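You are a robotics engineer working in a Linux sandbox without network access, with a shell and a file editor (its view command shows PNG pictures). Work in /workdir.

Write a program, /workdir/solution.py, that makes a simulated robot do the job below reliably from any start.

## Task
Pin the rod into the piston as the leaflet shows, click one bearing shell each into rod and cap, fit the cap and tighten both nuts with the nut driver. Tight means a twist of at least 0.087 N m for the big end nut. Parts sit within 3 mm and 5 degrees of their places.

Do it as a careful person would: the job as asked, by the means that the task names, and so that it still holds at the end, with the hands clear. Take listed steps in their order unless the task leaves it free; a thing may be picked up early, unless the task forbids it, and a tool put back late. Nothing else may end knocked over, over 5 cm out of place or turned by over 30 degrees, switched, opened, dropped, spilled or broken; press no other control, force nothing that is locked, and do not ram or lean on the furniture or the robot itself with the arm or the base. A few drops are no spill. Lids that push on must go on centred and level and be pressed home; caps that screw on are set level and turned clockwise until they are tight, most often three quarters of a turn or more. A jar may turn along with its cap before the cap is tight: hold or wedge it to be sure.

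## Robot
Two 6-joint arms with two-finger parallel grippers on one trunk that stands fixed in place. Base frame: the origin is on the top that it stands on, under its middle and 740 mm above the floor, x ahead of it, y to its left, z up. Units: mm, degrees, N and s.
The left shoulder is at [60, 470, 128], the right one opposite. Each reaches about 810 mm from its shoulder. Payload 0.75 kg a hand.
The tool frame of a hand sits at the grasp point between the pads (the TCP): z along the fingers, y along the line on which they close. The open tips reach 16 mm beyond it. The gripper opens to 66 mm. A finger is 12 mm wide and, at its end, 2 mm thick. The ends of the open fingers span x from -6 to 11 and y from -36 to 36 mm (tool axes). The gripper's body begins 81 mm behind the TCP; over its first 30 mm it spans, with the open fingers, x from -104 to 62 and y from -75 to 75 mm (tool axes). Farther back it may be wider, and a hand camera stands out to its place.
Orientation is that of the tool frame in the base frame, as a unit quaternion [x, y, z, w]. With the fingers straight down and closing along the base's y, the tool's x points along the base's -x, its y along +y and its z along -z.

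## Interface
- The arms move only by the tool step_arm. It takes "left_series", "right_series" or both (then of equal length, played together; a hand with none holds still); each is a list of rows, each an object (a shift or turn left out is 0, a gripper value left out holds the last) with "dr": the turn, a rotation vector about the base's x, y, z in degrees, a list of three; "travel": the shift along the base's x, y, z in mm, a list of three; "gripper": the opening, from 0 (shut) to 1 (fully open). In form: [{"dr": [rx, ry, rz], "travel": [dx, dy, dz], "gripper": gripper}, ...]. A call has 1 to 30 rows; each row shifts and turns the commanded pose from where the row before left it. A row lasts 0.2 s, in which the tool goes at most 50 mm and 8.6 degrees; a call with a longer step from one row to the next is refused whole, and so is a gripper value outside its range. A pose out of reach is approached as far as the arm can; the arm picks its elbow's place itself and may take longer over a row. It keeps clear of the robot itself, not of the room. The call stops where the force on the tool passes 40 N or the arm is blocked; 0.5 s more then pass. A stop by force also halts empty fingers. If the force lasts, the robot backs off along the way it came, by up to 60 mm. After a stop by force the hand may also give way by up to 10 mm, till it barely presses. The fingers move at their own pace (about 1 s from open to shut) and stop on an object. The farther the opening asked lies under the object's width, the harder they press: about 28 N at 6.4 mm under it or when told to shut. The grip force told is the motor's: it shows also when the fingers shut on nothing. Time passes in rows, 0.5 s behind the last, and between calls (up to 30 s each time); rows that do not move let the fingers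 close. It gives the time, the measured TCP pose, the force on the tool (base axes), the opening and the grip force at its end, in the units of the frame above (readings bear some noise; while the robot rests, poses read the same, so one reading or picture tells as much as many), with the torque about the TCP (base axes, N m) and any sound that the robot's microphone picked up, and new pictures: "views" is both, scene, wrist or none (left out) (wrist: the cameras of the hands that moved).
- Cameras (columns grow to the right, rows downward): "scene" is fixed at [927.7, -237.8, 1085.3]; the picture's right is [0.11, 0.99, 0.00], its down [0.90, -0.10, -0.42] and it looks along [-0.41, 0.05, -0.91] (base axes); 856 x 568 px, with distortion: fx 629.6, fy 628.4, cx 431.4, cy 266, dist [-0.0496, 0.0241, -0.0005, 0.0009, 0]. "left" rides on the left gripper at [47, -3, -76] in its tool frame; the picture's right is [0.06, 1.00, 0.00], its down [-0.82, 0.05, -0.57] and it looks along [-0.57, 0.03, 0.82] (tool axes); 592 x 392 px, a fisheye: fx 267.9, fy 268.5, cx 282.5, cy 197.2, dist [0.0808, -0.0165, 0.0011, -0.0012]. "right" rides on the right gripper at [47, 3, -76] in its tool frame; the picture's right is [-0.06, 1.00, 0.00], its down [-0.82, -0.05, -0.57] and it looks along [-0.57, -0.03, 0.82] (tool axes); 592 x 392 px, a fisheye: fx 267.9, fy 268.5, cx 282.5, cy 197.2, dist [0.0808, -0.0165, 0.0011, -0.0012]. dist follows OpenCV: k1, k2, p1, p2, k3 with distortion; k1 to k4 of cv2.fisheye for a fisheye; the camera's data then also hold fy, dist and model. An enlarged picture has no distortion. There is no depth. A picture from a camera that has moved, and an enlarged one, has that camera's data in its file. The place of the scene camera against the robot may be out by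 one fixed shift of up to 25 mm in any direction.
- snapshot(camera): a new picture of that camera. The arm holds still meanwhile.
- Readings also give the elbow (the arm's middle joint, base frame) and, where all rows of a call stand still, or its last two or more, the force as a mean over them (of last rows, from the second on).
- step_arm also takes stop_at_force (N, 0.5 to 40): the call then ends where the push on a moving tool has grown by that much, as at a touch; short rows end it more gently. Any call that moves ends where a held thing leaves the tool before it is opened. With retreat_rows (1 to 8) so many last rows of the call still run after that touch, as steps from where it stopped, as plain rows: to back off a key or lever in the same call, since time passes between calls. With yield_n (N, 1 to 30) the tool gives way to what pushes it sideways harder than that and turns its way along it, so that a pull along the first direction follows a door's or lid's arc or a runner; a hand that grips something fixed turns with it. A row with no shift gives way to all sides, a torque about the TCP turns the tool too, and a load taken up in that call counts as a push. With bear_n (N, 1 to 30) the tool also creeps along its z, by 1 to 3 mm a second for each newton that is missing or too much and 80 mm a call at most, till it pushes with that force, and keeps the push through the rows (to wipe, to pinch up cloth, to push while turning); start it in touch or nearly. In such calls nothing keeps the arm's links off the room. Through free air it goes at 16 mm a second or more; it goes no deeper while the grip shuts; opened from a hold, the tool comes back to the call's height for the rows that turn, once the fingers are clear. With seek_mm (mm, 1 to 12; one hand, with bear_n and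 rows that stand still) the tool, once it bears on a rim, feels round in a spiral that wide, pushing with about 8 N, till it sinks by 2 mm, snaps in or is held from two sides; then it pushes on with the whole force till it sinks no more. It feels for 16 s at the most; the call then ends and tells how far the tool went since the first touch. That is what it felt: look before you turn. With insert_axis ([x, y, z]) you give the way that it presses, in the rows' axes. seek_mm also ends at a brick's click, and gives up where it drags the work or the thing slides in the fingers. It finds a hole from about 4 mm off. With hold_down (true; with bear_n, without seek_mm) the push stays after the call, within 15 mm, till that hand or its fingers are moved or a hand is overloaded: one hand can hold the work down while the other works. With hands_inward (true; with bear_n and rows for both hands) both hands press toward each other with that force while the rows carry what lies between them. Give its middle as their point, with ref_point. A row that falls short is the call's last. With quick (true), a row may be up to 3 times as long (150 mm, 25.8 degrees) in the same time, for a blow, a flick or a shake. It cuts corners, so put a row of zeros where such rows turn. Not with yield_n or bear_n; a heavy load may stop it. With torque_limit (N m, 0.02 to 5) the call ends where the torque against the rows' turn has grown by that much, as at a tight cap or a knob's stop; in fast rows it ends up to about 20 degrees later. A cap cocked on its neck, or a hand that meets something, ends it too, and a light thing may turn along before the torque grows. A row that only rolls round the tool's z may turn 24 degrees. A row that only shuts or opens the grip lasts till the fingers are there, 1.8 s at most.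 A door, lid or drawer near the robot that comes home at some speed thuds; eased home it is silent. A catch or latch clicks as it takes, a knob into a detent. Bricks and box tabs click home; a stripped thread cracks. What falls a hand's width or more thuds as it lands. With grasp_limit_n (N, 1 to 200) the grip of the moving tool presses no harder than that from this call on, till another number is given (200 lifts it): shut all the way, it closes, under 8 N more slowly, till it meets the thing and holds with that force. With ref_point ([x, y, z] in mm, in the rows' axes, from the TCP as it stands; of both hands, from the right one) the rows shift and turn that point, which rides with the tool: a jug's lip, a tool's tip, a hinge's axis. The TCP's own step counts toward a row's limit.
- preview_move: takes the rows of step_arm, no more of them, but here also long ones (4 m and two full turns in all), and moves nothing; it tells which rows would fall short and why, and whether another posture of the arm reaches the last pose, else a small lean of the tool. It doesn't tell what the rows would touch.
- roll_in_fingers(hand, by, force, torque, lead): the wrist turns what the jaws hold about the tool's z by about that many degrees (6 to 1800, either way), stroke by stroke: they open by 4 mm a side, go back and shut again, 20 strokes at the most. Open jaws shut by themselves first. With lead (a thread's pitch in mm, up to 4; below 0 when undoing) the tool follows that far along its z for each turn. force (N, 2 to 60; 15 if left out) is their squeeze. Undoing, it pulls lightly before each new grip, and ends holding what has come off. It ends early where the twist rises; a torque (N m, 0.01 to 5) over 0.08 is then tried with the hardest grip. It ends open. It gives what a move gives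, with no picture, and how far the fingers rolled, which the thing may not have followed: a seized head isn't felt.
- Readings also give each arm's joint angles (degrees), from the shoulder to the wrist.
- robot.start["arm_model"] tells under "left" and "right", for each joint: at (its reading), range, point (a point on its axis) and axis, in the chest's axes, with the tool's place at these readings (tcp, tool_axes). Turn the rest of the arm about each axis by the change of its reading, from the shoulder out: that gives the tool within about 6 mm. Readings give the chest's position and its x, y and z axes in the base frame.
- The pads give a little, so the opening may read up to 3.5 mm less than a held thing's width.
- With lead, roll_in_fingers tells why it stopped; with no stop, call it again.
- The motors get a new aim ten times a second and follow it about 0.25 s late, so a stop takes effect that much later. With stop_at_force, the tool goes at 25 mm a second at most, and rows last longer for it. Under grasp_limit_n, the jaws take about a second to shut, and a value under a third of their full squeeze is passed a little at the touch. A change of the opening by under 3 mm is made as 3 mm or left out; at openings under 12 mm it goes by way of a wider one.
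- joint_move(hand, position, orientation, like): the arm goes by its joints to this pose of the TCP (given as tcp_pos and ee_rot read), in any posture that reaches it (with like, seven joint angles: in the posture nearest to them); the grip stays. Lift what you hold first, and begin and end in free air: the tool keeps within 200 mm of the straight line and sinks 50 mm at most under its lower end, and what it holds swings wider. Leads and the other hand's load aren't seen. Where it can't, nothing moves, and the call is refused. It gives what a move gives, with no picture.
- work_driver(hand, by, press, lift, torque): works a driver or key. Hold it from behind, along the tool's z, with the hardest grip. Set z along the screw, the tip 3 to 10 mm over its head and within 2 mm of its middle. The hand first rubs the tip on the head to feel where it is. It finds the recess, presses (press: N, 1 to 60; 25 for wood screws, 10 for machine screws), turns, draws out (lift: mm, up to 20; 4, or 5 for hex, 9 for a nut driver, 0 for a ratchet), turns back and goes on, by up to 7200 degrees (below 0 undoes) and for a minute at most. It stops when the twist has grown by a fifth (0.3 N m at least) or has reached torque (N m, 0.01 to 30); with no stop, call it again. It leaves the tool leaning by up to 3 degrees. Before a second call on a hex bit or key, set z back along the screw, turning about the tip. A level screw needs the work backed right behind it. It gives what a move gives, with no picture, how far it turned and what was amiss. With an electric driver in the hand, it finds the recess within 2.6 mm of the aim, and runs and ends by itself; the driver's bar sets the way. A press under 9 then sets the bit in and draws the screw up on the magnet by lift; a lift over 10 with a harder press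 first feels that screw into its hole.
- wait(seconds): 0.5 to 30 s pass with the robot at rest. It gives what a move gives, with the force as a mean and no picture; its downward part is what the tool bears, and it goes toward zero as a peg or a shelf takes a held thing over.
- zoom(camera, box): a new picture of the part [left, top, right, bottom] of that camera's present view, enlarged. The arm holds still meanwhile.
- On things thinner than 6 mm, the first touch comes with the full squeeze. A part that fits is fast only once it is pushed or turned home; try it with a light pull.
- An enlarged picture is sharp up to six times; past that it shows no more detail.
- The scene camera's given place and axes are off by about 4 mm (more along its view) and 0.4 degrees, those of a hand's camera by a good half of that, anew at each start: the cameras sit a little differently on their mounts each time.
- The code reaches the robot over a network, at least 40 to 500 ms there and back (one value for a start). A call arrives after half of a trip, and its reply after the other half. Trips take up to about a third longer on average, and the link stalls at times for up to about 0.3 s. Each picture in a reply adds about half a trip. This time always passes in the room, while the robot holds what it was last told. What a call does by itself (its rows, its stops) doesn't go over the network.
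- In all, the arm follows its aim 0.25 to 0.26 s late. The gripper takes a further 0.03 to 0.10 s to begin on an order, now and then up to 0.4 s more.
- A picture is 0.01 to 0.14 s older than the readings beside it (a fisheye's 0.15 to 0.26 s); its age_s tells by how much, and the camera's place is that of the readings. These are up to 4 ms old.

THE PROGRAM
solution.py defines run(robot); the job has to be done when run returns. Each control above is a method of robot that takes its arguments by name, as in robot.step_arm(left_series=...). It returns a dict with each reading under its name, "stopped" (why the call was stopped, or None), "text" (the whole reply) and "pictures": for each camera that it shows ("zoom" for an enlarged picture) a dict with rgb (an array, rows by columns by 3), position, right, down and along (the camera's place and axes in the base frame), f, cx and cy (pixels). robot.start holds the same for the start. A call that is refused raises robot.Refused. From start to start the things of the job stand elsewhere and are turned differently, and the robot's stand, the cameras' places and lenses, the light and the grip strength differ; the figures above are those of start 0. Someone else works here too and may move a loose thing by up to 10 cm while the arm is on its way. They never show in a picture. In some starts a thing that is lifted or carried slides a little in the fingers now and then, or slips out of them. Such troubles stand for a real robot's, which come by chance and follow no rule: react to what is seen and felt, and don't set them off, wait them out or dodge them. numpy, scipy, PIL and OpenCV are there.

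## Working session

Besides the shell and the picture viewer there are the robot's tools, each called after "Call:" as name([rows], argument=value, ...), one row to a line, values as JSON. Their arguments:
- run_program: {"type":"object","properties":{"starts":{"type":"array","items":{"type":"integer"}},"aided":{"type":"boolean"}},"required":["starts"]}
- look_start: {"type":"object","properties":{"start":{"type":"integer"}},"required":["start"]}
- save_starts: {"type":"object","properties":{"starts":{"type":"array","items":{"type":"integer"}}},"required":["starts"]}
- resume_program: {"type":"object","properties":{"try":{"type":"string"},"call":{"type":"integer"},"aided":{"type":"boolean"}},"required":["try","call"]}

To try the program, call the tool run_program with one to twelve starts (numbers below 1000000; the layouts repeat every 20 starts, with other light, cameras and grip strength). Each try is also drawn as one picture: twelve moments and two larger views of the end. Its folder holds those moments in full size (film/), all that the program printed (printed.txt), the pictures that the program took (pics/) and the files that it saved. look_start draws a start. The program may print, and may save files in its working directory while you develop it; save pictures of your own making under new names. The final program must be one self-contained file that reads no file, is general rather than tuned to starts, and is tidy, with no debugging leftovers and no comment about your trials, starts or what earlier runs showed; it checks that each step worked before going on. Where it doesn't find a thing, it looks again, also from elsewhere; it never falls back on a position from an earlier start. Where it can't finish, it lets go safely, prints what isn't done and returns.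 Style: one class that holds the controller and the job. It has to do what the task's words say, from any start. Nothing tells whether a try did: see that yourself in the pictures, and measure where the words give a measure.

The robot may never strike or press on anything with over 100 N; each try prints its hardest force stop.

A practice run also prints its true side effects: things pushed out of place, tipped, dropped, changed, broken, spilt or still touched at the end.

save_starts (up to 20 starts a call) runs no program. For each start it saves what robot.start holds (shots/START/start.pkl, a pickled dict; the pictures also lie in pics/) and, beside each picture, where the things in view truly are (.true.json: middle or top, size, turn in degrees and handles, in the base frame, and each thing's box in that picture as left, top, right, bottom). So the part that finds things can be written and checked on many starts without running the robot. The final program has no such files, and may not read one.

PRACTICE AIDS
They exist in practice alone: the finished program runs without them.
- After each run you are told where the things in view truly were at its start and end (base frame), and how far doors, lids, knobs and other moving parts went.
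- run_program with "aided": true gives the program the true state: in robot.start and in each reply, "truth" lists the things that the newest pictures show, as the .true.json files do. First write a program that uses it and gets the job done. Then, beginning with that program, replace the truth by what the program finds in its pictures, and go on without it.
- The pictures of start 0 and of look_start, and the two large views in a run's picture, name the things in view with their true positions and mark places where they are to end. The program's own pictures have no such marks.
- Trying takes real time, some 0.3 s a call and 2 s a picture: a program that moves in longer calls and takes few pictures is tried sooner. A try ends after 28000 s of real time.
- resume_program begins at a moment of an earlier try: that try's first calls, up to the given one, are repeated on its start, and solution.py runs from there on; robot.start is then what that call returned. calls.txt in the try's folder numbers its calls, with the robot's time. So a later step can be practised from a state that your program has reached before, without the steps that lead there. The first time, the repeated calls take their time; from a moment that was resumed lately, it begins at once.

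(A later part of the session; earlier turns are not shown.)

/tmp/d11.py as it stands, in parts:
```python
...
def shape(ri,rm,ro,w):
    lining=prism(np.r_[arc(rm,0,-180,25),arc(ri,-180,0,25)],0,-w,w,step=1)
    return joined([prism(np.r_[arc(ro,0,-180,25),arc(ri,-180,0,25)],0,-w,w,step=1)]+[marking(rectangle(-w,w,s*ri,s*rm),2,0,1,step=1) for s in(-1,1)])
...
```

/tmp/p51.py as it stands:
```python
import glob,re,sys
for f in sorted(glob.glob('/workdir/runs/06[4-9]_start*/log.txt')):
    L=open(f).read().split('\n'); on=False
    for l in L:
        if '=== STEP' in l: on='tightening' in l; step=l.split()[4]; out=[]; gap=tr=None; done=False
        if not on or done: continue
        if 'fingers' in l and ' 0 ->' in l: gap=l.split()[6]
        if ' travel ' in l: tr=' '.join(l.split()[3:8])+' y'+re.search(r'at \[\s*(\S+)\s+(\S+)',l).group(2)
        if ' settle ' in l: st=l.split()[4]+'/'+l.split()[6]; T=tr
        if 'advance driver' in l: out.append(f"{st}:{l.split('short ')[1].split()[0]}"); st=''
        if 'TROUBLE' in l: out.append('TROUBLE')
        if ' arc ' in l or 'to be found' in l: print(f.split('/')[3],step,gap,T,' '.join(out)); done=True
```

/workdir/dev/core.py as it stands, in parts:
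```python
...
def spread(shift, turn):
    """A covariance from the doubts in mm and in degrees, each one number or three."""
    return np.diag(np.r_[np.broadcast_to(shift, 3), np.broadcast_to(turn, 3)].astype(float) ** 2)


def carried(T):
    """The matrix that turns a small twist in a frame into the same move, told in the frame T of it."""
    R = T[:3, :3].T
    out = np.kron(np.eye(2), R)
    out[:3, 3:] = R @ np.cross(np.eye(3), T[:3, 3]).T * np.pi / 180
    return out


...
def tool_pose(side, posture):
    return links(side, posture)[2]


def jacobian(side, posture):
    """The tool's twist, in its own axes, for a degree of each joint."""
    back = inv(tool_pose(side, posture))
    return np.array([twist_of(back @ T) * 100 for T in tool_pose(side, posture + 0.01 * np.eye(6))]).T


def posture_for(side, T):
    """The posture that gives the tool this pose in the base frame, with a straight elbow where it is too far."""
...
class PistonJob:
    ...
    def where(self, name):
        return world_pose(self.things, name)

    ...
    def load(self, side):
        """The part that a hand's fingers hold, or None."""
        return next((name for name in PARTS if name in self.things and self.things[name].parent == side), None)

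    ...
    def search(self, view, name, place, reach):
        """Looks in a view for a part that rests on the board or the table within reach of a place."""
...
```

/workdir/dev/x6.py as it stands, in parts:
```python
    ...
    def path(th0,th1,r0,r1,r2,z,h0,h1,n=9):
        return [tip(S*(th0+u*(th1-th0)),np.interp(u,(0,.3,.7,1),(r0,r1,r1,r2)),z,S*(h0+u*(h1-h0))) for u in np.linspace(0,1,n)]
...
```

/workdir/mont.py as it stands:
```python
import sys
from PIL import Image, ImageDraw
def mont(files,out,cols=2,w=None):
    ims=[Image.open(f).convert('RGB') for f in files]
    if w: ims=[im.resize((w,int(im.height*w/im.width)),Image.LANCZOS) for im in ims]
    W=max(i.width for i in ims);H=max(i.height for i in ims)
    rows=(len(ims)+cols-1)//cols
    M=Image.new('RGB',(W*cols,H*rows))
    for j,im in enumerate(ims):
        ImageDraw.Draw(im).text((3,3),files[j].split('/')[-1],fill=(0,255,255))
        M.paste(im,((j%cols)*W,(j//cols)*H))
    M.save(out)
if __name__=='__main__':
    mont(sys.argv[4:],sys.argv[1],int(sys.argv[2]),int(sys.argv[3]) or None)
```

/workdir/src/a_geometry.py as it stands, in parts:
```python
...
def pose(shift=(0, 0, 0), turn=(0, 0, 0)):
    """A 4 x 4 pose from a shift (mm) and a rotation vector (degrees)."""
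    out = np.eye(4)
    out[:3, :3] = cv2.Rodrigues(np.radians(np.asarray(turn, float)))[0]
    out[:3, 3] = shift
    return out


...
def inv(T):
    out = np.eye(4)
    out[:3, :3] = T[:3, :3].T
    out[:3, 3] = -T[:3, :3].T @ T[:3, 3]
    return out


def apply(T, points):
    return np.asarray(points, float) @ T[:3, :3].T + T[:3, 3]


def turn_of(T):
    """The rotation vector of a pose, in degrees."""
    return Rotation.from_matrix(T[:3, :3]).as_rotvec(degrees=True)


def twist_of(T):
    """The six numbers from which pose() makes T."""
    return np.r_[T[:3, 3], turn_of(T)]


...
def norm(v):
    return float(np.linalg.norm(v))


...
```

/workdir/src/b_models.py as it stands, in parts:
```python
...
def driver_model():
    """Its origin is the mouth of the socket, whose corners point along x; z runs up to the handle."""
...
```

```bash
cd /workdir; cat dev/dry.py; cat dev/ed.py; cat /tmp/p53.py; sed -n 1,120p src/d_arm.py
```

```text
"""kinematic dry run of the whole job"""
from off import *
import json,sys
class Dry(Dev):
    quiet=True
    def log(s,*a):
        l=' '.join(map(str,a)); s.lines.append(l)
        if not s.quiet: print(l,flush=True)
    def at(s,side,q):
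        if joint_room(q,JOINT_ENDS)<0: s.log('WARN range',side,q)
        s.note_posture(side,np.array(q)); return dict(stopped=None)
    def follow(s,side,corners,step,gaps={},**o):
        c=np.array([s.arms[side].posture,*corners]); s.length+=np.linalg.norm(np.diff(c,axis=0)*LEVERS,axis=1).sum()
        if np.abs(np.diff(c,axis=0)).max()>40: s.log('WARN jump')
        if gaps.get(0) is not None: s.arms[side].gap=gaps[0]
        return s.at(side,corners[-1])
    def move(s,side,goal,push=None): return s.at(side,s.posture(side,goal))
    def play(s,side,commands,*a,**o): return s.at(side,commands[-1]+sag(commands[-1]))
    def bear(s,*a,**o): pass
    def pause(s): pass
    def orient(s,side): pass
    def follow_board(s): pass
    def find_leaflet(s,v): pass
    def view(s,*a): pass
    def look(s,*a,**o): return True
    def save(s,t): pass
    def locate(s,name): s.lost.discard(name)
    def prepare(s): pass
    def fingers(s,side,gap):
        a=s.arms[side]; a.gap=a.grip.width-1.5 if gap==0 and a.grip else gap; return a.gap
    def settle(s,side,goal,*a,**o): s.move(side,goal); return 0
    def press_shell(s,name,host): super().press_shell(name,host); s.clicked=True
    def stroke(s,*a): return 30
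    def look_at_stud(s,cameras,end,names,*a):
        if names==['driver'] and s.things['driver'].parent=='rod' and s.height('driver')<24.85:
            s.things['driver'].pose=s.things['driver'].pose@screwed(-min(40,(24.85-s.height('driver'))*360))
        return True
    def offset(s,*a): return PistonJob.offset(s,*a)
    def rod_offset(s): return PistonJob.rod_offset(s)
    def advance(s,*a,**o): return PistonJob.advance(s,*a,**o)
def dry(k,quiet=True):
    J=layout(k); J.__class__=Dry; del J.log; J.lines=[]; J.length=0; J.quiet=quiet
    tr=json.load(open(glob.glob(f'/workdir/shots/{k}/pics/*scene.true.json')[0]))['things']
    P=[(apply(inv(BOARD[k]),t['centre']),t['yaw']) for t in tr if t['name']=='big end nut']
    yaw=turn_of(BOARD[k])[2]
    for (p,y),n in zip(P,NUTS): J.put(n,pose((*p[:2],ground_at(p)),(0,0,y-yaw)),spread(1,1))
    return J
if __name__=='__main__':
    a,b=map(int,sys.argv[1].split('-')); import io,contextlib
    for k in (map(int,sys.argv[2].split(',')) if len(sys.argv)>2 else range(20)):
        J=dry(k,len(sys.argv)<4); t=time.time()
        if a>1: J.things['piston'].pose=spin(2,180)
        if a>2: J.things['rod'].pose=pose(166*Z)
        if a>4: J.put('pin',pose(46*Z),spread(1,1),'piston')
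        if a>5: J.put('shell 2',np.eye(4),spread(1,1),'rod')
        if a>6: J.put('shell 1',np.eye(4),spread(1,1),'cap')
        if a>7: J.put('cap',spin(0,180),spread(1,1),'rod')
        J.done=a; J.stop_at=b+1
        with contextlib.redirect_stdout(io.StringIO() if J.quiet else sys.stdout): J.run()
        print(k,'done' if J.done>b else f'FAILED {J.done}',f'{time.time()-t:.0f}s len {J.length/1000:.1f}',' | '.join(' '.join(l.split()[1:l.split().index(next(w for w in l.split()[1:] if '.' in w))+1]) for l in J.lines if l.startswith('choose')),*{l[:110] for l in J.lines if l.startswith(('WARN','TROUBLE'))},flush=True)
def sub(f,a,b,n=1):
    f='/workdir/'+({'m':'src/b_models.py','c':'src/c_fit.py','d':'src/d_arm.py','e':'src/e_job.py','f':'src/f_steps.py','g':'src/g_leaflet.py','a':'src/a_geometry.py','dv':'dev/dv.py'}.get(f,f))
    s=open(f).read(); assert s.count(a)>=1,(f,a); assert n==0 or s.count(a)==1,('many',f,a); open(f,'w').write(s.replace(a,b))
def method(f,name,text):
    """replaces a method (or appends it)"""
    import re
    f='/workdir/'+({'e':'src/e_job.py','f':'src/f_steps.py','g':'src/g_leaflet.py'}.get(f,f)); s=open(f).read()
    m=re.search(r'^    def '+name+r'\(.*?(?=^\n    def |^\n    # ----|\Z)',s,re.S|re.M)
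    text=text.strip('\n')+'\n'
    open(f,'w').write(s[:m.start()]+text+s[m.end():] if m else s+'\n'+text)
import sys; sys.path.insert(0,'/workdir/dev')
from off import *
R=[]
for f in sorted(glob.glob('/workdir/runs/06[4-7]_start*/moves.pkl')):
    run=f.split('/')[3]; f=open(f,'rb'); prev=None
    while True:
        try: m=pickle.load(f)
        except EOFError: break
        if m['push'] is None:
            s=m['side']; J=jacobian(s,m['aim']); b=np.linalg.inv(J); sg=np.sqrt(np.diag(b@spread(0.3,0.12)@b.T))
            e=apply(tool_pose(s,m['q']),PAD)-apply(tool_pose(s,m['aim']),PAD); size=norm((J@m['moves'])[:3])
            near=prev is not None and prev['n']==m['n']-1
            R.append((run,size,near,m['aim'][2],np.abs(m['moves'])/sg,e,sg,m['q']-m['aim'],m['moves']))
        prev=m
pickle.dump(R,open('/tmp/R53.pkl','wb'))
R=[r for r in R if r[1]<9 and r[2]]
print(len(R))
el=np.array([r[3] for r in R]); ratio=np.array([r[4][:3].min() for r in R]); E=np.array([r[5] for r in R]); SG=np.array([r[6] for r in R])
def rs(x): return 1.48*np.median(np.abs(x),axis=0)
for a,b in ((0,40),(40,50),(50,65),(65,90),(90,180)):
    k=(el>=a)&(el<b); print('elbow',a,b,k.sum(),'sigma',np.median(SG[k],0))
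    for c,d in ((0,.5),(.5,1),(1,1.5),(1.5,2),(2,3),(3,99)):
        j=k&(ratio>=c)&(ratio<d)
        if j.sum()>8: print('   ratio',c,d,j.sum(),rs(E[j]),'p90',np.percentile(np.abs(E[j]),90,axis=0))


# ---------------------------------------------------------------- the arms
# A posture is six joint angles in degrees, told as for the right arm. Functions of postures take any number of them.

SIDES = ("left", "right")
OTHER = {"left": "right", "right": "left"}
SHOULDERS = {"left": np.array([60.0, 470, 128]), "right": np.array([60.0, -470, 128])}
ELBOW, FOREARM, HAND_LENGTH = np.array([60.0, 0, 300]), 300.0, 199.7
JOINT_RANGE = np.array([(-73, 73), (-95, 64), (33, 165), (-168, 168), (12, 112), (-168, 168)], float)
JOINT_ENDS = np.array([(-75, 75), (-100, 68), (19, 170), (-170, 170), (10, 118), (-170, 170)], float)
JOINT_SIGNS = {"left": np.array([-1, 1, 1, -1, 1, -1]), "right": np.ones(6)}
LEVERS = np.array([9, 9, 7, 3, 4, 2.0])
COMPLIANCE = np.array([0.55, 0.2, 0.18, 0.73, 0.39, 2.6])
ARM_BOXES = [np.array([(-14, 20, -18, 18, 60, 282), (-16, 70, -38, 38, 282, 318)], float),
             np.array([(-15, 15, -45, 45, -14, 30), (-25, 25, -25, 25, 30, 170), (-32, 32, -32, 32, 170, 320)], float)]
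ROOM_BOXES = np.array([(-70, 70, -70, 70, 0, 900), (-300, 480, -1100, -640, 0, 320)], float)
FOOT_BOXES = np.array([(-100, 100, -100, 100, -128, -90), (-55, 55, -55, 55, -90, 45)], float)


def links(side, posture):
    """The poses of upper arm, forearm and tool in the base frame."""
    q = np.asarray(posture, float).T
    upper = pose(SHOULDERS[side]) @ spin(2, q[0]) @ spin(1, q[1])
    fore = upper @ pose(ELBOW) @ spin(1, q[2])
    return upper, fore, fore @ pose(FOREARM * Z) @ spin(2, q[3]) @ spin(1, q[4]) @ spin(2, q[5]) @ pose(HAND_LENGTH * Z)


def tool_pose(side, posture):
    return links(side, posture)[2]


def jacobian(side, posture):
    """The tool's twist, in its own axes, for a degree of each joint."""
    back = inv(tool_pose(side, posture))
    return np.array([twist_of(back @ T) * 100 for T in tool_pose(side, posture + 0.01 * np.eye(6))]).T


def posture_for(side, T):
    """The posture that gives the tool this pose in the base frame, with a straight elbow where it is too far."""
    x, y, z = (T[..., :3, 3] - HAND_LENGTH * T[..., :3, 2] - SHOULDERS[side]).T
    upper, offset = norm(ELBOW), np.degrees(np.arctan2(ELBOW[0], ELBOW[2]))
    bend = np.arccos(np.clip((x * x + y * y + z * z - upper ** 2 - FOREARM ** 2) / (2 * upper * FOREARM), -1, 1))
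    lean = np.arctan2(np.hypot(x, y), z) - np.arctan2(FOREARM * np.sin(bend), upper + FOREARM * np.cos(bend))
    heading, lean, bend = np.degrees([np.arctan2(y, x), lean, bend])
    W = spin(1, -lean - bend) @ spin(2, -heading) @ T
    wrist = np.degrees([np.arctan2(W[..., 1, 2], W[..., 0, 2]), np.arccos(W[..., 2, 2].clip(-1, 1)),
                        np.arctan2(W[..., 2, 1], -W[..., 2, 0])])
    return np.array([heading, lean - offset, bend + offset, *wrist]).T


def joint_room(posture, ends=JOINT_RANGE):
    """How many degrees the nearest joint is from the end of the range in which it works well, or from other ends."""
    return np.minimum(posture - ends[:, 0], ends[:, 1] - posture).min(-1)


def sag(posture):
    """How far the joints hang beyond their command under the arm's weight."""
    upper, fore, tool = (T[..., :3, :3] for T in links("right", posture))
    hand, across = tool @ [-0.1, 0, 1], upper[..., 1]
    axes = Z, across, across, fore[..., 2], unit(np.cross(fore[..., 2], tool[..., 2])), tool[..., 2]
    loads = (hand, upper @ [0.21, 0, 0.83] + 0.56 * fore[..., 2] + 0.13 * hand, 0.44 * fore[..., 2] + 0.09 * hand,
             0.43 * hand, 0.23 * hand, 1.7 * hand)
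    return np.stack([np.cross(load, axis)[..., 2] for axis, load in zip(axes, loads)], -1)


def slack(posture, moves):
    """How far the command has to lead each joint to get it through its friction, on moves of this size."""
    full = [0.15, 0.28, 0.48, 0.19, 0.23, 0.18] + np.abs(sag(posture)) * [0, 0.5, 0, 0.2, 0, 0]
    return full - [-0.02, 0.12, 0.16, 0.16, 0.15, 0.1] * np.exp(-np.abs(moves) / [0.15, 0.2, 0.3, 0.3, 0.3, 0.3])


def give(side, posture, force, point=PAD):
    """How far the joints give under a force, told in the tool's axes, on a point of the tool."""
    return COMPLIANCE * (jacobian(side, posture).T @ np.r_[force * 0.0573, np.cross(point, force) / 1000])


def read_pose(reply, side):
    return pose(reply[side + "_tcp_pos"], Rotation.from_quat(reply[side + "_ee_rot"]).as_rotvec(degrees=True))


def read_posture(reply, side):
    """The joint readings, made finer by the reading of the tool's pose."""
    q = np.delete(np.array(reply[side + "_joint angles"], float), 2) * JOINT_SIGNS[side]
    weights = 1 / np.array([0.1, 0.1, 0.1, 0.04, 0.04, 0.04])
    miss = twist_of(inv(tool_pose(side, q)) @ read_pose(reply, side))
    return q + np.linalg.lstsq(np.r_[jacobian(side, q) * weights[:, None], np.eye(6) / 0.04],
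                               np.r_[miss * weights, np.zeros(6)], rcond=None)[0]


# ---------------------------------------------------------------- keeping clear

def box_points(boxes, step):
    """Points all over the faces of boxes."""
    out = []
    for box in boxes:
        grid = np.stack(np.meshgrid(*[np.linspace(a, b, int((b - a) / step) + 2) for a, b in box.reshape(3, 2)]), -1)
        grid = grid.reshape(-1, 3)
        out.append(grid[np.isclose(np.repeat(grid, 2, 1), box).any(1)])
    return np.concatenate(out)


def bundled(points, pads, size=16):
    """A body of points, each with a padding, sorted into small bundles that can be passed over when far."""
    groups = [np.arange(len(points))]
    while max(map(len, groups)) > size:
        group = groups.pop(int(np.argmax([len(g) for g in groups])))
        groups += np.array_split(group[np.argsort(points[group, np.ptp(points[group], axis=0).argmax()])], 2)
    index = np.array([np.resize(g, size) for g in groups])
    points, pads = points[index].astype(np.float32), np.broadcast_to(pads, len(points))[index].astype(np.float32)
    centres = points.mean(1)
    return Record(points=points, pads=pads, centres=centres,
                  radii=(np.linalg.norm(points - centres[:, None], axis=2) + pads).max(1))


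@functools.cache
def hand_body(gap):
    """The hand, padded the more the farther from the fingertips."""
    heights = np.r_[16.1, 13:-10:-3, -12:-77:-6]
    sections = np.array(FINGER_SECTIONS)[::-1]
```

```bash
cd /workdir; cat > /tmp/p60.py <<'E'
import glob,re
for f in sorted(glob.glob('/workdir/runs/06[3-9]_start*/log.txt')):
    L=open(f).read().split('\n'); first=True; out=[]
    for i,l in enumerate(L):
        if 'choose driver' in l and first:
            h=re.search(r'head (\S+)',l)
            g=[x for x in L[i:i+60] if 'fingers' in x and ' 0 ->' in x]
            if h and g: out.append((l.split()[4],l.split()[5],h.group(1),g[0].split()[6]))
            first=False
    print(f.split('/')[3],out)
E
python /tmp/p60.py; python /tmp/p51.py | tail -70
```

```text
063_start10 [('ld', '5.0', '30', '29.9')]
063_start13 []
063_start17 []
063_start2 [('ld', '3.6', '30', '30.7')]
063_start3 []
063_start4 [('ld', '3.7', '30', '30.8')]
063_start6 [('ld', '3.7', '30', '30.8')]
063_start9 []
064_start22 [('ld', '3.7', '60', '26.9')]
064_start23 []
064_start24 [('ld', '3.8', '60', '26.6')]
064_start26 [('ld', '3.7', '60', '26.6')]
064_start28 [('ld', '3.7', '60', '26.7')]
064_start29 [('ld', '3.9', '30', '30.9')]
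064_start45 []
064_start96 []
065_start116 []
065_start32 [('ld', '3.7', '60', '26.8')]
065_start33 [('ld', '3.8', '30', '30.8')]
065_start34 [('ld', '3.8', '60', '26.7')]
065_start37 [('ld', '3.8', '60', '26.7')]
065_start38 [('ld', '3.8', '60', '26.9')]
065_start39 [('ld', '3.8', '60', '26.8')]
065_start50 [('ld', '5.3', '-60', '26.8')]
066_start136 [('ld', '3.8', '150', '31.0')]
066_start41 [('ld', '3.9', '30', '30.7')]
066_start43 []
066_start48 [('ld', '3.7', '60', '27.0')]
066_start52 [('ld', '3.7', '60', '26.9')]
066_start54 [('ld', '3.8', '60', '26.9')]
066_start57 [('ld', '3.8', '60', '26.9')]
066_start65 [('ld', '4.0', '60', '26.7')]
067_start40 [('ld', '3.8', '60', '26.9')]
067_start42 [('ld', '3.7', '60', '26.9')]
067_start44 [('ld', '3.8', '60', '26.7')]
067_start46 [('ld', '3.7', '60', '26.7')]
067_start49 [('ld', '4.0', '30', '31.0')]
067_start51 [('ld', '3.9', '30', '30.8')]
067_start63 [('ld', '3.8', '60', '26.8')]
067_start72 [('ld', '3.7', '60', '27.1')]
064_start22 10 26.9 left tilt 55 head -15 y33. 0.12/6:0.6 :1.0
064_start22 11 30.7 left tilt 54 head -33 y-26. 0.40/10:2.2 :2.2
064_start24 10 26.6 left tilt 57 head -15 y30. 0.28/4:1.0 :1.2
064_start24 11 30.7 left tilt 54 head -38 y-27. 0.65/10:0.2 :1.2
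064_start26 10 26.6 left tilt 54 head -17 y36. 0.44/8:0.4 :1.1
064_start26 11 27.4 left tilt 55 head -39 y-26. 0.76/10:0.0 :1.5
064_start28 10 26.7 left tilt 55 head -20 y30. 0.35/6:0.6 :0.9
064_start28 11 26.7 left tilt 55 head -38 y-27. 0.26/8:0.5 :1.7
064_start29 10 30.9 left tilt 52 head -33 y30. 0.66/10:4.0 0.36/10:4.4 0.42/10:0.7 :1.6
064_start29 11 30.6 right tilt 54 head 37 y-31. 0.29/4:4.7 0.55/10:0.4 :1.0
065_start32 10 26.8 left tilt 57 head -22 y36. 0.48/10:2.5 :1.1
065_start32 11 26.8 left tilt 56 head -34 y-27. 0.75/10:0.9 :1.1
065_start33 10 30.8 left tilt 57 head -46 y33. 0.66/10:5.3 0.16/6:0.5 :2.2
065_start33 11 30.8 left tilt 55 head -35 y-26. 0.31/2:4.1 0.83/10:-1.6 :0.9
065_start34 10 26.7 left tilt 57 head -17 y31. 0.22/10:3.3 0.80/10:2.4 :1.1
065_start34 11 30.7 left tilt 55 head -35 y-26. 0.36/8:1.2 :1.2
065_start37 10 26.7 left tilt 57 head -17 y34. 0.43/8:4.6 0.35/2:1.1 :0.8
065_start37 11 30.8 right tilt 55 head 27 y-30. 0.11/2:4.6 0.74/10:3.4 0.36/4:3.5 0.39/10:4.3 0.68/10:3.1 0.38/6:4.1 0.24/4:3.4 0.35/6:4.0 TROUBLE 0.45/10:3.5 1.23/10:3.6 0.34/2:3.9 0.60/9:4.4 0.31/2:4.0 0.39/8:4.1 0.26/2:3.5 0.46/10:3.1 TROUBLE 0.69/10:3.5 0.35/4:3.5 1.10/10:4.2 0.27/4:3.5 0.21/6:3.9 0.21/10:3.4 0.43/10:3.6 0.68/10:3.3 TROUBLE 0.62/10:4.0 1.26/10:3.3 0.33/10:3.4 0.41/10:4.5 0.74/10:4.0 0.23/2:3.6 0.35/6:3.7 0.45/8:3.4 TROUBLE 0.49/10:3.2 0.31/6:4.5 0.44/8:3.3 1.01/10:3.5 0.38/10:3.6 0.33/8:3.3 0.30/4:3.4 0.29/2:3.2 TROUBLE 1.25/10:3.5 0.39/4:3.5 0.33/4:3.4 0.24/6:3.5 0.17/2:4.0 0.52/10:4.6 0.98/10:4.1 0.15/4:3.4 TROUBLE 1.12/10:3.4 0.23/6:3.5 1.59/10:7.0 1.12/10:3.4 2.67/10:8.4 0.40/8:3.5 0.31/4:4.4 0.34/8:4.3 TROUBLE :10.3 0.29/6:2.5 :1.2
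065_start38 10 26.9 left tilt 57 head -20 y32. 0.26/2:-0.1 :1.0
065_start38 11 30.7 left tilt 55 head -38 y-26. 0.76/10:3.3 0.47/8:2.5 :1.2
065_start39 10 26.8 left tilt 55 head -12 y34. 0.41/8:2.0 :1.3
065_start39 11 30.7 left tilt 58 head -26 y-26. 0.30/2:3.4 0.48/10:4.5 0.36/5:2.5 :1.1
065_start50 10 26.8 left tilt 64 head -47 y31. 0.53/10:-1.0 :0.9
065_start50 11 26.8 right tilt 56 head 49 y-32. 0.15/6:5.4 0.25/10:5.2 0.21/4:5.5 0.35/4:-1.0 :0.7
066_start136 10 31.0 left tilt 55 head -148 y35. 0.26/4:0.7 :1.0
066_start136 11 30.6 right tilt 56 head 52 y-28. 0.25/6:5.0 0.30/2:-0.3 :0.9
066_start41 10 30.7 left tilt 54 head -47 y32. 0.26/2:0.0 :1.8
066_start41 11 30.7 left tilt 52 head -38 y-27. 0.56/10:3.7 0.71/10:0.1 :1.0
066_start48 10 27.0 left tilt 55 head -21 y36. 0.21/6:0.1 :1.3
066_start48 11 26.8 left tilt 57 head -39 y-26. 0.32/10:5.3 0.39/6:5.3 0.34/2:0.8 :0.6
066_start52 10 26.9 left tilt 56 head -17 y33. 0.44/8:4.9 0.42/6:1.1 :1.2
066_start52 11 30.7 left tilt 55 head -29 y-27. TROUBLE 0.29/5:-1.3 0.20/4:0.5 :1.2
066_start54 10 26.9 left tilt 55 head -20 y31. 0.81/10:1.5 :1.3
066_start54 11 29.7 left tilt 61 head -33 y-30. 0.31/4:4.4 1.29/9:4.2 0.44/10:4.4 0.25/10:4.4 0.94/10:3.6 0.38/10:4.4 TROUBLE 0.32/2:4.3 0.27/4:3.4 0.30/2:2.4 :2.7 0.47/8:3.5 0.69/10:4.8 0.43/10:-0.4 :1.5
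066_start57 10 26.9 left tilt 55 head -18 y32. TROUBLE 0.44/5:0.1 :0.5 :0.7 :0.4 0.65/10:5.0 0.35/10:1.3 :1.8
066_start57 11 26.9 left tilt 57 head -35 y-26. 1.12/10:5.5 0.69/10:5.1 0.32/8:0.3 :0.8
066_start65 10 26.7 left tilt 56 head -26 y36. 0.23/4:0.9 :1.3
066_start65 11 30.7 right tilt 56 head 83 y-31. 0.37/10:0.5 :1.5
067_start40 10 26.9 left tilt 54 head -16 y30. 0.38/8:2.3 0.67/10:2.2 :0.9
067_start40 11 30.8 left tilt 57 head -36 y-26. 0.84/10:2.0 :1.1
067_start42 10 26.9 left tilt 55 head -16 y34. 0.23/2:0.8 :1.2
067_start42 11 30.8 left tilt 54 head -31 y-25. 0.61/10:3.1 0.90/10:2.9 0.87/10:4.1 0.47/10:4.3 0.27/10:4.8 1.44/10:5.1 TROUBLE :4.6 TROUBLE
067_start44 10 26.7 left tilt 55 head -16 y33. 0.32/10:1.3 :1.2
067_start44 11 30.7 left tilt 58 head -40 y-25. 0.33/4:-1.8 :1.4
067_start46 10 26.7 left tilt 55 head -16 y31. 0.34/10:-0.5 :1.1
067_start46 11 30.8 left tilt 56 head -38 y-26. 0.82/10:-0.6 :1.2
067_start49 10 31.0 left tilt 53 head -34 y29. 1.15/10:2.2 0.90/10:-1.1 :0.8
067_start49 11 27.0 right tilt 60 head 70 y-30. 0.29/2:5.2 0.53/10:3.3 :1.3
067_start51 10 30.8 left tilt 56 head -43 y37. 0.89/10:2.5 :1.0
067_start51 11 30.8 right tilt 55 head 74 y-31. 0.28/8:5.1 0.40/8:0.7 :1.2
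067_start63 10 26.8 left tilt 56 head -16 y30. 0.35/8:3.8 :2.3
067_start63 11 30.9 left tilt 55 head -39 y-25. 0.30/4:-0.6 :0.9
067_start72 10 27.1 left tilt 52 head -17 y34. TROUBLE 0.67/1:0.7 :1.0 :1.0 :0.5 1.09/10:-0.3 :1.3
067_start72 11 30.6 left tilt 62 head -27 y-32. 0.27/7:3.4 0.77/10:3.3 1.71/10:4.8 0.59/10:4.5 6.33/10:3.8 27.30/10:-33.9 TROUBLE :5.9 0.38/8:4.8 0.71/10:3.7 0.27/2:3.8 0.31/10:3.7 0.71/10:5.0 0.29/2:4.8 TROUBLE 0.90/10:3.7 0.79/10:3.8 0.24/10:3.6 0.49/10:3.5 0.25/6:5.4 0.34/2:5.1 TROUBLE 0.29/6:4.9 0.36/4:2.7 0.37/8:4.4 0.66/10:2.3 :1.0
```

```bash
cd /workdir; grep -n "^def arc" -A8 src/a_geometry.py src/b_models.py; grep -n "^def lift" -A6 src/a_geometry.py src/b_models.py; grep -n "^HOMES" -A3 src/*.py; cd dev; python - <<'E'
from off import *
m=driver_model(); P=m.shape.points; k=(P[:,2]>50)&(P[:,2]<85)
a=np.degrees(np.arctan2(P[k,1],P[k,0])).round()%360; r=np.hypot(P[k,0],P[k,1])
for x in sorted(set(a))[:14]: print(x,r[a==x].mean().round(2))
for run in ('067_start42','067_start49'):
    d=pickle.load(open(f'/workdir/runs/{run}/ck_s10.pkl','rb')); print(twist_of(d['things']['driver'].pose))
E
grep -n "choose driver" -A22 /workdir/runs/067_start42/log.txt | head -60 | cut -c1-200
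```

```text
src/a_geometry.py:143:def arc(radius, start=0, end=360, count=32, centre=(0, 0)):
src/a_geometry.py-144-    angles = np.radians(np.linspace(start, end, count, endpoint=abs(end - start) < 360))
src/a_geometry.py-145-    return np.c_[np.cos(angles), np.sin(angles)] * radius + centre
src/a_geometry.py-146-
src/a_geometry.py-147-
src/a_geometry.py-148-def lathe(profile, axis, centre=(0, 0), count=32, **options):
src/a_geometry.py-149-    """A turned solid from (radius, height) pairs."""
src/a_geometry.py-150-    return loft([lift(arc(r, count=count, centre=centre), axis, h) for r, h in profile], **options)
src/a_geometry.py-151-
src/a_geometry.py:126:def lift(outline, axis, height):
src/a_geometry.py-127-    """Flat corners as points in the plane at this height along axis 0, 1 or 2."""
src/a_geometry.py-128-    return np.insert(np.asarray(outline, float), axis, height, axis=1)
src/a_geometry.py-129-
src/a_geometry.py-130-
src/a_geometry.py-131-def prism(outline, axis, low, high, **options):
src/a_geometry.py-132-    return loft([lift(outline, axis, low), lift(outline, axis, high)], **options)
src/b_models.py:9:HOMES = {"piston": (0, 0, 0), "rod": (-70, -160, 151.6), "pin": (60, -150, 34.5), "cap": (-70, 160, 48),
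src/b_models.py-10-         "shell 1": (60, -270, 46.1), "shell 2": (-40, -270, 46.1), "driver": (20, 280, BOARD_TOP)}
src/b_models.py-11-LOADS = {"piston": (3.4, 33), "rod": (4.0, -52), "pin": (0.8, 0), "cap": (1.6, -14), "driver": (0.6, 55)}  # N, and at which z
src/b_models.py-12-GROUND_BOXES = np.array([(-900, 900, -1200, 1200, -100, 0), (-170, 130, -340, 340, 0, BOARD_TOP)])
0.0 13.86
10.0 14.38
20.0 15.42
30.0 15.94
40.0 15.42
50.0 14.38
60.0 13.86
70.0 14.38
80.0 15.42
90.0 15.94
100.0 15.42
110.0 14.38
120.0 13.86
130.0 14.38
[ 20. 280.  15.   0.   0.   0.]
[ 20. 280.  15.   0.   0.   0.]
419:[651 t765] choose driver ld 3.7 30.5 tilt 55 head 60 x [-0.29 -0.5  -0.82] at [ 18. 277.  80.] 0.1s
420-[652 t773] travel left tilt 55 head 60 x [-0.29 -0.5  -0.82] at [  2. 249. 103.] 0.2s
421-[654 t774] look left ok driver:0.71/69 board:0.89/190 0.0s
422-[656 t775] look left ok driver:0.72/89 board:0.87/216 0.2s
423-[656 t775]       driver [ 0.03 -0.19  0.01  0.25 -0.41 -1.89]
424-[659 t778] look left ok driver:0.67/84 board:0.89/221 0.2s
425-[664 t782] settle left 0.96 in 5
426-[665 t783] fingers left 0 -> 26.9 force 31.0
427-[671 t787] look left ok driver:0.78/138 board:0.98/144 0.0s
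428-[672 t791] travel left tilt 55 head -16 x [-0.55  0.15 -0.82] at [ -3.  34. 280.] 0.1s
429-[675 t792] look left scene ok driver:0.72/211 cap:0.89/387 board:0.85/443 rod:0.88/138 1.1s
430-[675 t792]       driver [-0.23 -0.19  0.09 -0.45  0.28  0.64]
431-[675 t792]       rod [ 0.67  0.65 -0.04 -0.33  0.01  0.06]
432-[679 t797] look left scene ok rod:0.92/142 driver:0.75/229 board:0.84/440 nut 1:0.89/129 cap:0.89/464 0.2s
433-[679 t797]    offset driver [ 0.22 -0.71 13.51 -0.34  0.15 -0.38]
434-[681 t800] settle left 0.23 in 2
435-[682 t801] advance driver to [  0.94  32.26 199.38] short 0.8 off [ 0.12 -0.44  0.84  0.16  0.17 -0.25]
436-[685 t802] look left scene ok driver:0.78/294 cap:0.90/550 board:0.82/452 rod:0.92/140 0.2s
437-[685 t802]    offset driver [-0.02 -0.14  1.07  0.13  0.1  -0.09]
438-[686 t804] advance driver to [  0.78  31.9  194.82] short 1.2 off [ 0.34  0.56  1.22  0.25 -0.02 -0.16]
439-[689 t805] look left scene ok driver:0.75/272 cap:0.87/556 board:0.85/495 rod:0.91/138 1.2s
440-[689 t805]       rod [ 0.7   0.17 -0.02 -0.14  0.17  0.05]
441-[689 t805]    offset driver [ 0.09  0.19  1.11  0.55 -0.05  0.24]
--
514:[807 t1067] choose driver ld 3.9 30.5 tilt 56 head -60 x [-0.29  0.48 -0.83] at [ -1.  37. 248.] 0.2s
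515-[808 t1072] travel left tilt 56 head -60 x [-0.28  0.48 -0.83] at [-19.  65. 272.] 0.2s
516-[810 t1073] look left ok board:0.92/145 0.0s
517-[812 t1074] look left ok driver:0.67/136 board:0.85/164 0.3s
518-[815 t1076] look left ok driver:0.76/156 board:0.83/242 0.1s
519-[816 t1077] settle left 0.71 in 1
520-[817 t1078] fingers left 0 -> 30.8 force 31.1
521-[822 t1082] look left ok driver:0.78/156 board:0.86/252 0.1s
522-[822 t1082]       driver [ 1.48 -0.31 -0.29 -0.23 -1.9  -0.76]
523-[823 t1085] travel left tilt 54 head -31 x [-0.5   0.31 -0.81] at [ -2. -25. 278.] 0.1s
524-[826 t1086] look left scene ok driver:0.76/230 cap:0.87/299 board:0.84/322 rod:0.71/60 0.1s
525-[826 t1086]       driver [-0.65 -0.34  0.21 -0.47  1.17  0.67]
526-[826 t1086]       rod [ 0.33  0.75  0.   -0.45  0.06 -0.2 ]
527-[830 t1090] look left scene ok nut 2:0.96/98 rod:0.86/73 driver:0.77/287 board:0.85/348 cap:0.90/438 0.2s
528-[830 t1090]    offset driver [ 0.07 -1.25 10.01  0.08  0.9  -0.32]
529-[840 t1099] settle left 0.61 in 10
530-[841 t1100] advance driver to [  0.44 -28.83 200.27] short 3.1 off [ 1.08 -0.54  3.06  0.04 -0.26 -0.25]
531-[844 t1101] look left scene ok driver:0.77/298 cap:0.89/455 board:0.85/349 rod:0.80/73 0.2s
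532-[844 t1101]       driver [-0.16  0.01  0.09  0.01  0.22  0.88]
533-[844 t1101]    offset driver [-0.16 -0.07  3.08 -0.09 -0.26  0.47]
534-[848 t1103] look left scene ok nut 2:0.90/149 rod:0.84/69 driver:0.73/266 board:0.83/321 cap:0.89/395 1.0s
535-[848 t1103]       rod [ 0.1   0.77 -0.05 -0.49 -0.   -0.04]
536-[848 t1103]       driver [ 0.   -0.01  0.02  0.01 -0.06  3.81]
```

```bash
cd /workdir; ls runs/067_start42/look_06[5-8]*; python mont.py pics/m.png 2 900 runs/067_start42/look_0654_left.jpg runs/067_start42/look_0671_left.jpg runs/067_start42/look_0675_left.jpg runs/067_start42/look_0675_scene.jpg runs/067_start42/look_0826_left.jpg runs/067_start42/look_0826_scene.jpg
```

```text
runs/067_start42/look_0651_left.jpg
runs/067_start42/look_0651_scene.jpg
runs/067_start42/look_0654_left.jpg
runs/067_start42/look_0656_left.jpg
runs/067_start42/look_0659_left.jpg
runs/067_start42/look_0671_left.jpg
runs/067_start42/look_0675_left.jpg
runs/067_start42/look_0675_scene.jpg
runs/067_start42/look_0679_left.jpg
runs/067_start42/look_0679_scene.jpg
runs/067_start42/look_0685_left.jpg
runs/067_start42/look_0685_scene.jpg
runs/067_start42/look_0689_left.jpg
runs/067_start42/look_0689_scene.jpg
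```

View /workdir/pics/m.png

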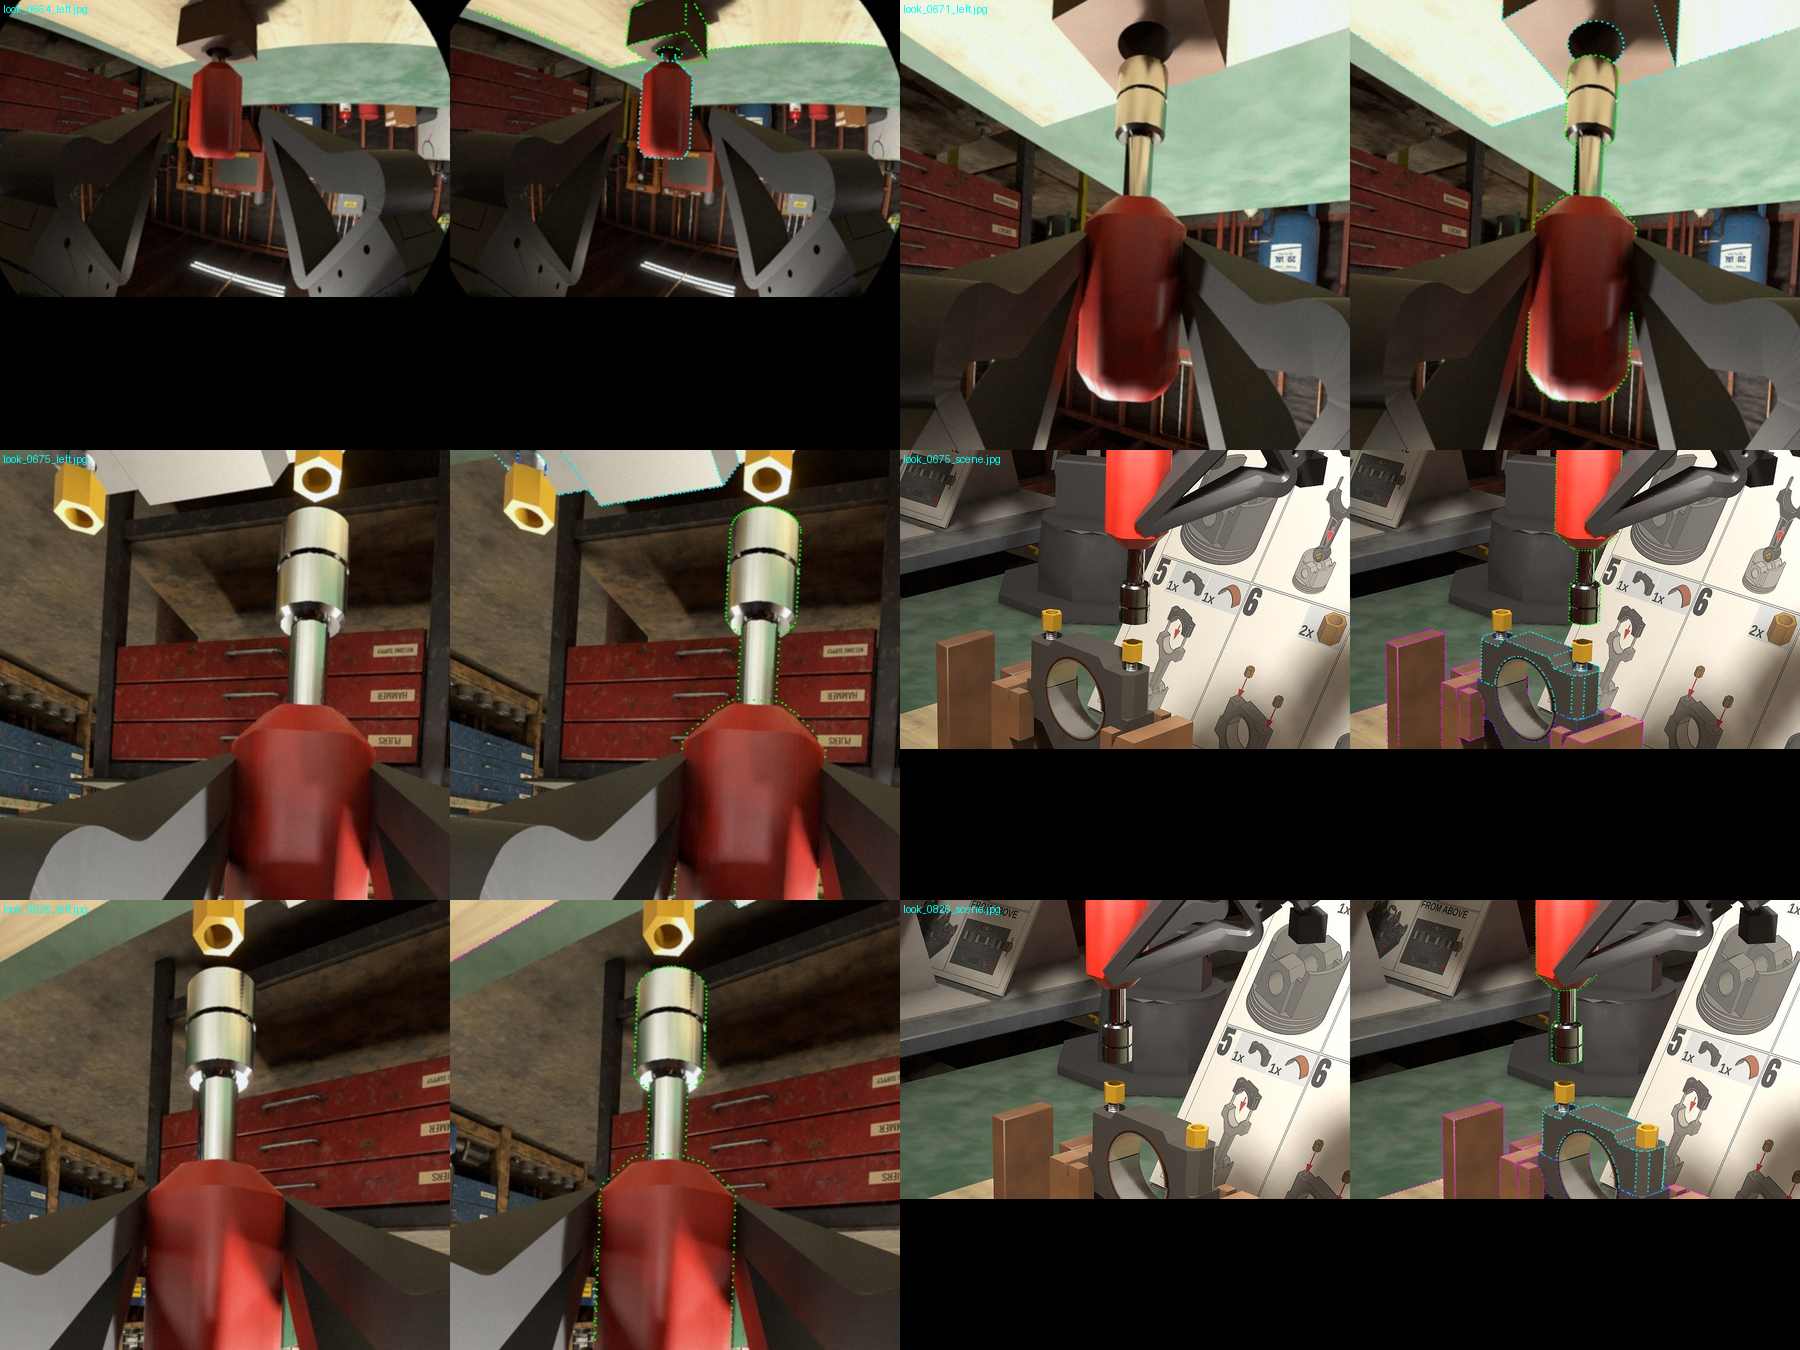

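```bash
cd /workdir/dev; cat > /tmp/p61.py <<'E'
import sys; sys.path.insert(0,'/workdir/dev')
from off import *
from scipy.optimize import nnls
M=[]
for f in sorted(glob.glob('/workdir/runs/06[6-7]_start*/moves.pkl')):
    run=f.split('/')[3]; f=open(f,'rb')
    while True:
        try: m=pickle.load(f)
        except EOFError: break
        if m['push'] is None: m['run']=run; M.append(m)
e=np.array([norm(apply(tool_pose(m['side'],m['q']),PAD)-apply(tool_pose(m['side'],m['aim']),PAD)) for m in M])
print(len(e),np.percentile(e,[50,90,99,99.5,99.9]))
for m,x in zip(M,e):
    if x>5.5: print(m['run'],m['n'],m['side'],'%.1f'%x,m['aim'].round(),m['held'])
P=np.array([m['play'] for m in M]); print('play',np.percentile(np.abs(P),[50,90,99],axis=0))
rng=np.random.default_rng(0); R=[]
for i in rng.choice(len(M),600,replace=False):
    m=M[i]; s=m['side']; aim=m['aim']; T=tool_pose(s,aim); way=-Z if i%2 else T[:3,2]
    J=jacobian(s,aim); b=np.linalg.inv(J); 
    mv=aim-posture_for(s,pose(-3*way)@T); sg=np.where(mv<0,-1,1); old=sg*np.maximum(np.abs(mv),LEAST_MOVES)
    least=np.maximum(LEAST_MOVES,1.6*np.sqrt(np.diag(b@spread(0.3,0.12)@b.T))).clip(0,1.2)
    W=np.diag([1,1,1,.8,.8,.8])@carried(pose(PAD))@J*sg
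    new=sg*(least+nnls(np.r_[W,0.3*np.eye(6)],np.r_[np.r_[3*way@T[:3,:3],0,0,0]-W@least,np.zeros(6)])[0])
    row=[aim[2]]
    for x in (old,new):
        U=tool_pose(s,aim-x); d=apply(T,PAD)-apply(U,PAD); row+=[d@way,norm(d-(d@way)*way),norm(turn_of(U@inv(T))),np.min(np.abs(x)/least)]
    R.append(row)
R=np.array(R)
for a,b in ((0,45),(45,60),(60,90),(90,180)):
    k=(R[:,0]>=a)&(R[:,0]<b); print(a,b,k.sum()); print(np.percentile(R[k,1:],[5,50,95],axis=0))
E
python /tmp/p61.py; grep -n "^def carried" -A8 ../src/a_geometry.py; head -20 ../src/a_geometry.py
```

```text
5460 [ 0.95  2.21  5.01  7.16 17.88]
066_start136 904 right 6.9 [ 48.  13.  83.  45.  46. -57.] ['driver']
066_start41 237 right 5.7 [ 61.  56.  37. -66.  59. -99.] ['rod']
066_start41 253 right 5.5 [ 61.  56.  37. -66.  59. -99.] ['rod']
066_start41 270 right 7.2 [  61.   56.   37.  -66.   59. -100.] ['rod']
066_start41 303 right 15.3 [ 63.  52.  49. -70.  58. -89.] []
066_start41 886 left 7.0 [-33.  27.  62. -34.  45.  42.] ['driver']
066_start43 191 right 6.2 [  58.   60.   29.  -57.   63. -109.] ['rod']
066_start43 282 right 11.0 [ 61.  53.  45. -61.  61. -98.] []
066_start54 897 left 12.7 [-52.  47.  25.  34.  64. -34.] ['driver']
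066_start57 602 right 5.5 [ 40.  42.  39.  15.  56. -23.] ['nut 2']
066_start57 1067 left 8.3 [-49.  36.  47.  19.  44. -20.] ['driver']
067_start40 965 left 7.2 [-38.  36.  48. -31.  44.  36.] ['driver']
067_start40 966 left 7.6 [-38.  36.  47. -30.  45.  34.] ['driver']
067_start42 48 right 6.2 [ 52.  48.  59. -43.  27.  59.] ['piston']
067_start42 923 left 6.4 [-52.  54.  11.  34.  73. -42.] ['driver']
067_start42 925 left 6.0 [-52.  54.  11.  34.  73. -42.] ['driver']
067_start42 927 left 6.3 [-52.  54.  11.  34.  73. -42.] ['driver']
067_start42 935 left 13.9 [-53.  50.  18.  36.  69. -44.] ['driver']
067_start49 966 left 8.5 [-44.  41.  43. -11.  33.  10.] ['driver']
067_start49 967 left 10.8 [-44.  41.  42. -11.  34.   9.] ['driver']
067_start51 189 left 5.9 [ -70.   56.   49.   85.   66. -107.] []
067_start63 218 right 5.7 [ 62.  52.  53. -76.  59. -84.] []
067_start72 213 left 19.3 [-56.  44.  72.  91.  56.  69.] ['rod']
067_start72 214 left 15.1 [-56.  44.  72.  92.  56.  68.] ['rod']
067_start72 215 left 17.9 [-56.  44.  72.  91.  56.  69.] ['rod']
067_start72 216 left 13.5 [-56.  44.  72.  92.  56.  68.] ['rod']
067_start72 217 left 16.6 [-56.  44.  72.  91.  56.  69.] ['rod']
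067_start72 218 left 10.7 [-56.  44.  72.  92.  56.  68.] ['rod']
067_start72 219 left 15.2 [-56.  44.  72.  91.  56.  69.] ['rod']
067_start72 220 left 10.3 [-56.  44.  72.  92.  56.  68.] ['rod']
067_start72 221 left 14.2 [-56.  44.  72.  91.  56.  69.] ['rod']
067_start72 245 left 11.7 [-45.  35.  68. -79.  45. -92.] []
067_start72 278 left 5.6 [-55.  42.  67.  76.  53.  83.] ['rod']
067_start72 1048 left 6.7 [-33.  53.  11. -38.  82.  45.] ['driver']
067_start72 1049 left 30.2 [-33.  54.  11. -38.  82.  46.] ['driver']
067_start72 1050 left 7.9 [-33.  53.  11. -38.  82.  45.] ['driver']
067_start72 1051 left 31.1 [-33.  54.  11. -38.  82.  46.] ['driver']
067_start72 1052 left 25.5 [-33.  53.  11. -38.  82.  45.] ['driver']
067_start72 1053 left 17.8 [-33.  54.  11. -38.  82.  46.] ['driver']
067_start72 1055 left 9.8 [-33.  54.  11. -38.  82.  46.] ['driver']
067_start72 1057 left 18.9 [-33.  54.  11. -38.  82.  46.] ['driver']
067_start72 1070 left 7.4 [-31.  47.  25. -39.  81.  48.] []
play [[0.02 0.02 0.03 0.01 0.02 0.01]
 [0.06 0.1  0.09 0.04 0.05 0.04]
 [0.11 0.47 0.3  0.09 0.11 0.1 ]]
0 45 146
[[1.99 0.73 0.15 0.44 2.89 0.01 0.22 1.  ]
 [2.8  1.33 0.31 0.6  2.99 0.35 0.49 1.  ]
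 [3.34 2.55 0.49 0.93 3.99 2.14 0.82 1.  ]]
45 60 166
[[1.61 0.61 0.16 0.54 2.97 0.01 0.17 1.  ]
 [2.99 1.29 0.29 0.73 3.01 0.24 0.41 1.  ]
 [3.59 2.46 0.52 0.91 4.69 2.33 0.82 1.  ]]
60 90 227
[[2.24 0.36 0.13 0.65 2.99 0.   0.2  1.  ]
 [3.02 1.3  0.33 0.88 3.06 0.2  0.38 1.  ]
 [4.01 2.5  0.6  1.   3.64 2.25 0.72 1.  ]]
90 180 61
[[2.59 0.52 0.15 0.72 3.   0.03 0.2  1.  ]
 [3.03 1.08 0.28 1.   3.03 0.27 0.37 1.  ]
 [3.9  2.25 0.59 1.   3.58 1.83 0.65 1.  ]]
import functools
import itertools
from types import SimpleNamespace as Record

import cv2
import numpy as np
from numpy.lib.stride_tricks import sliding_window_view
from scipy.linalg import block_diag
from scipy.ndimage import maximum_filter
from scipy.spatial.transform import Rotation

X, Y, Z = np.eye(3)


# ---------------------------------------------------------------- poses

def pose(shift=(0, 0, 0), turn=(0, 0, 0)):
    """A 4 x 4 pose from a shift (mm) and a rotation vector (degrees)."""
    out = np.eye(4)
    out[:3, :3] = cv2.Rodrigues(np.radians(np.asarray(turn, float)))[0]
```

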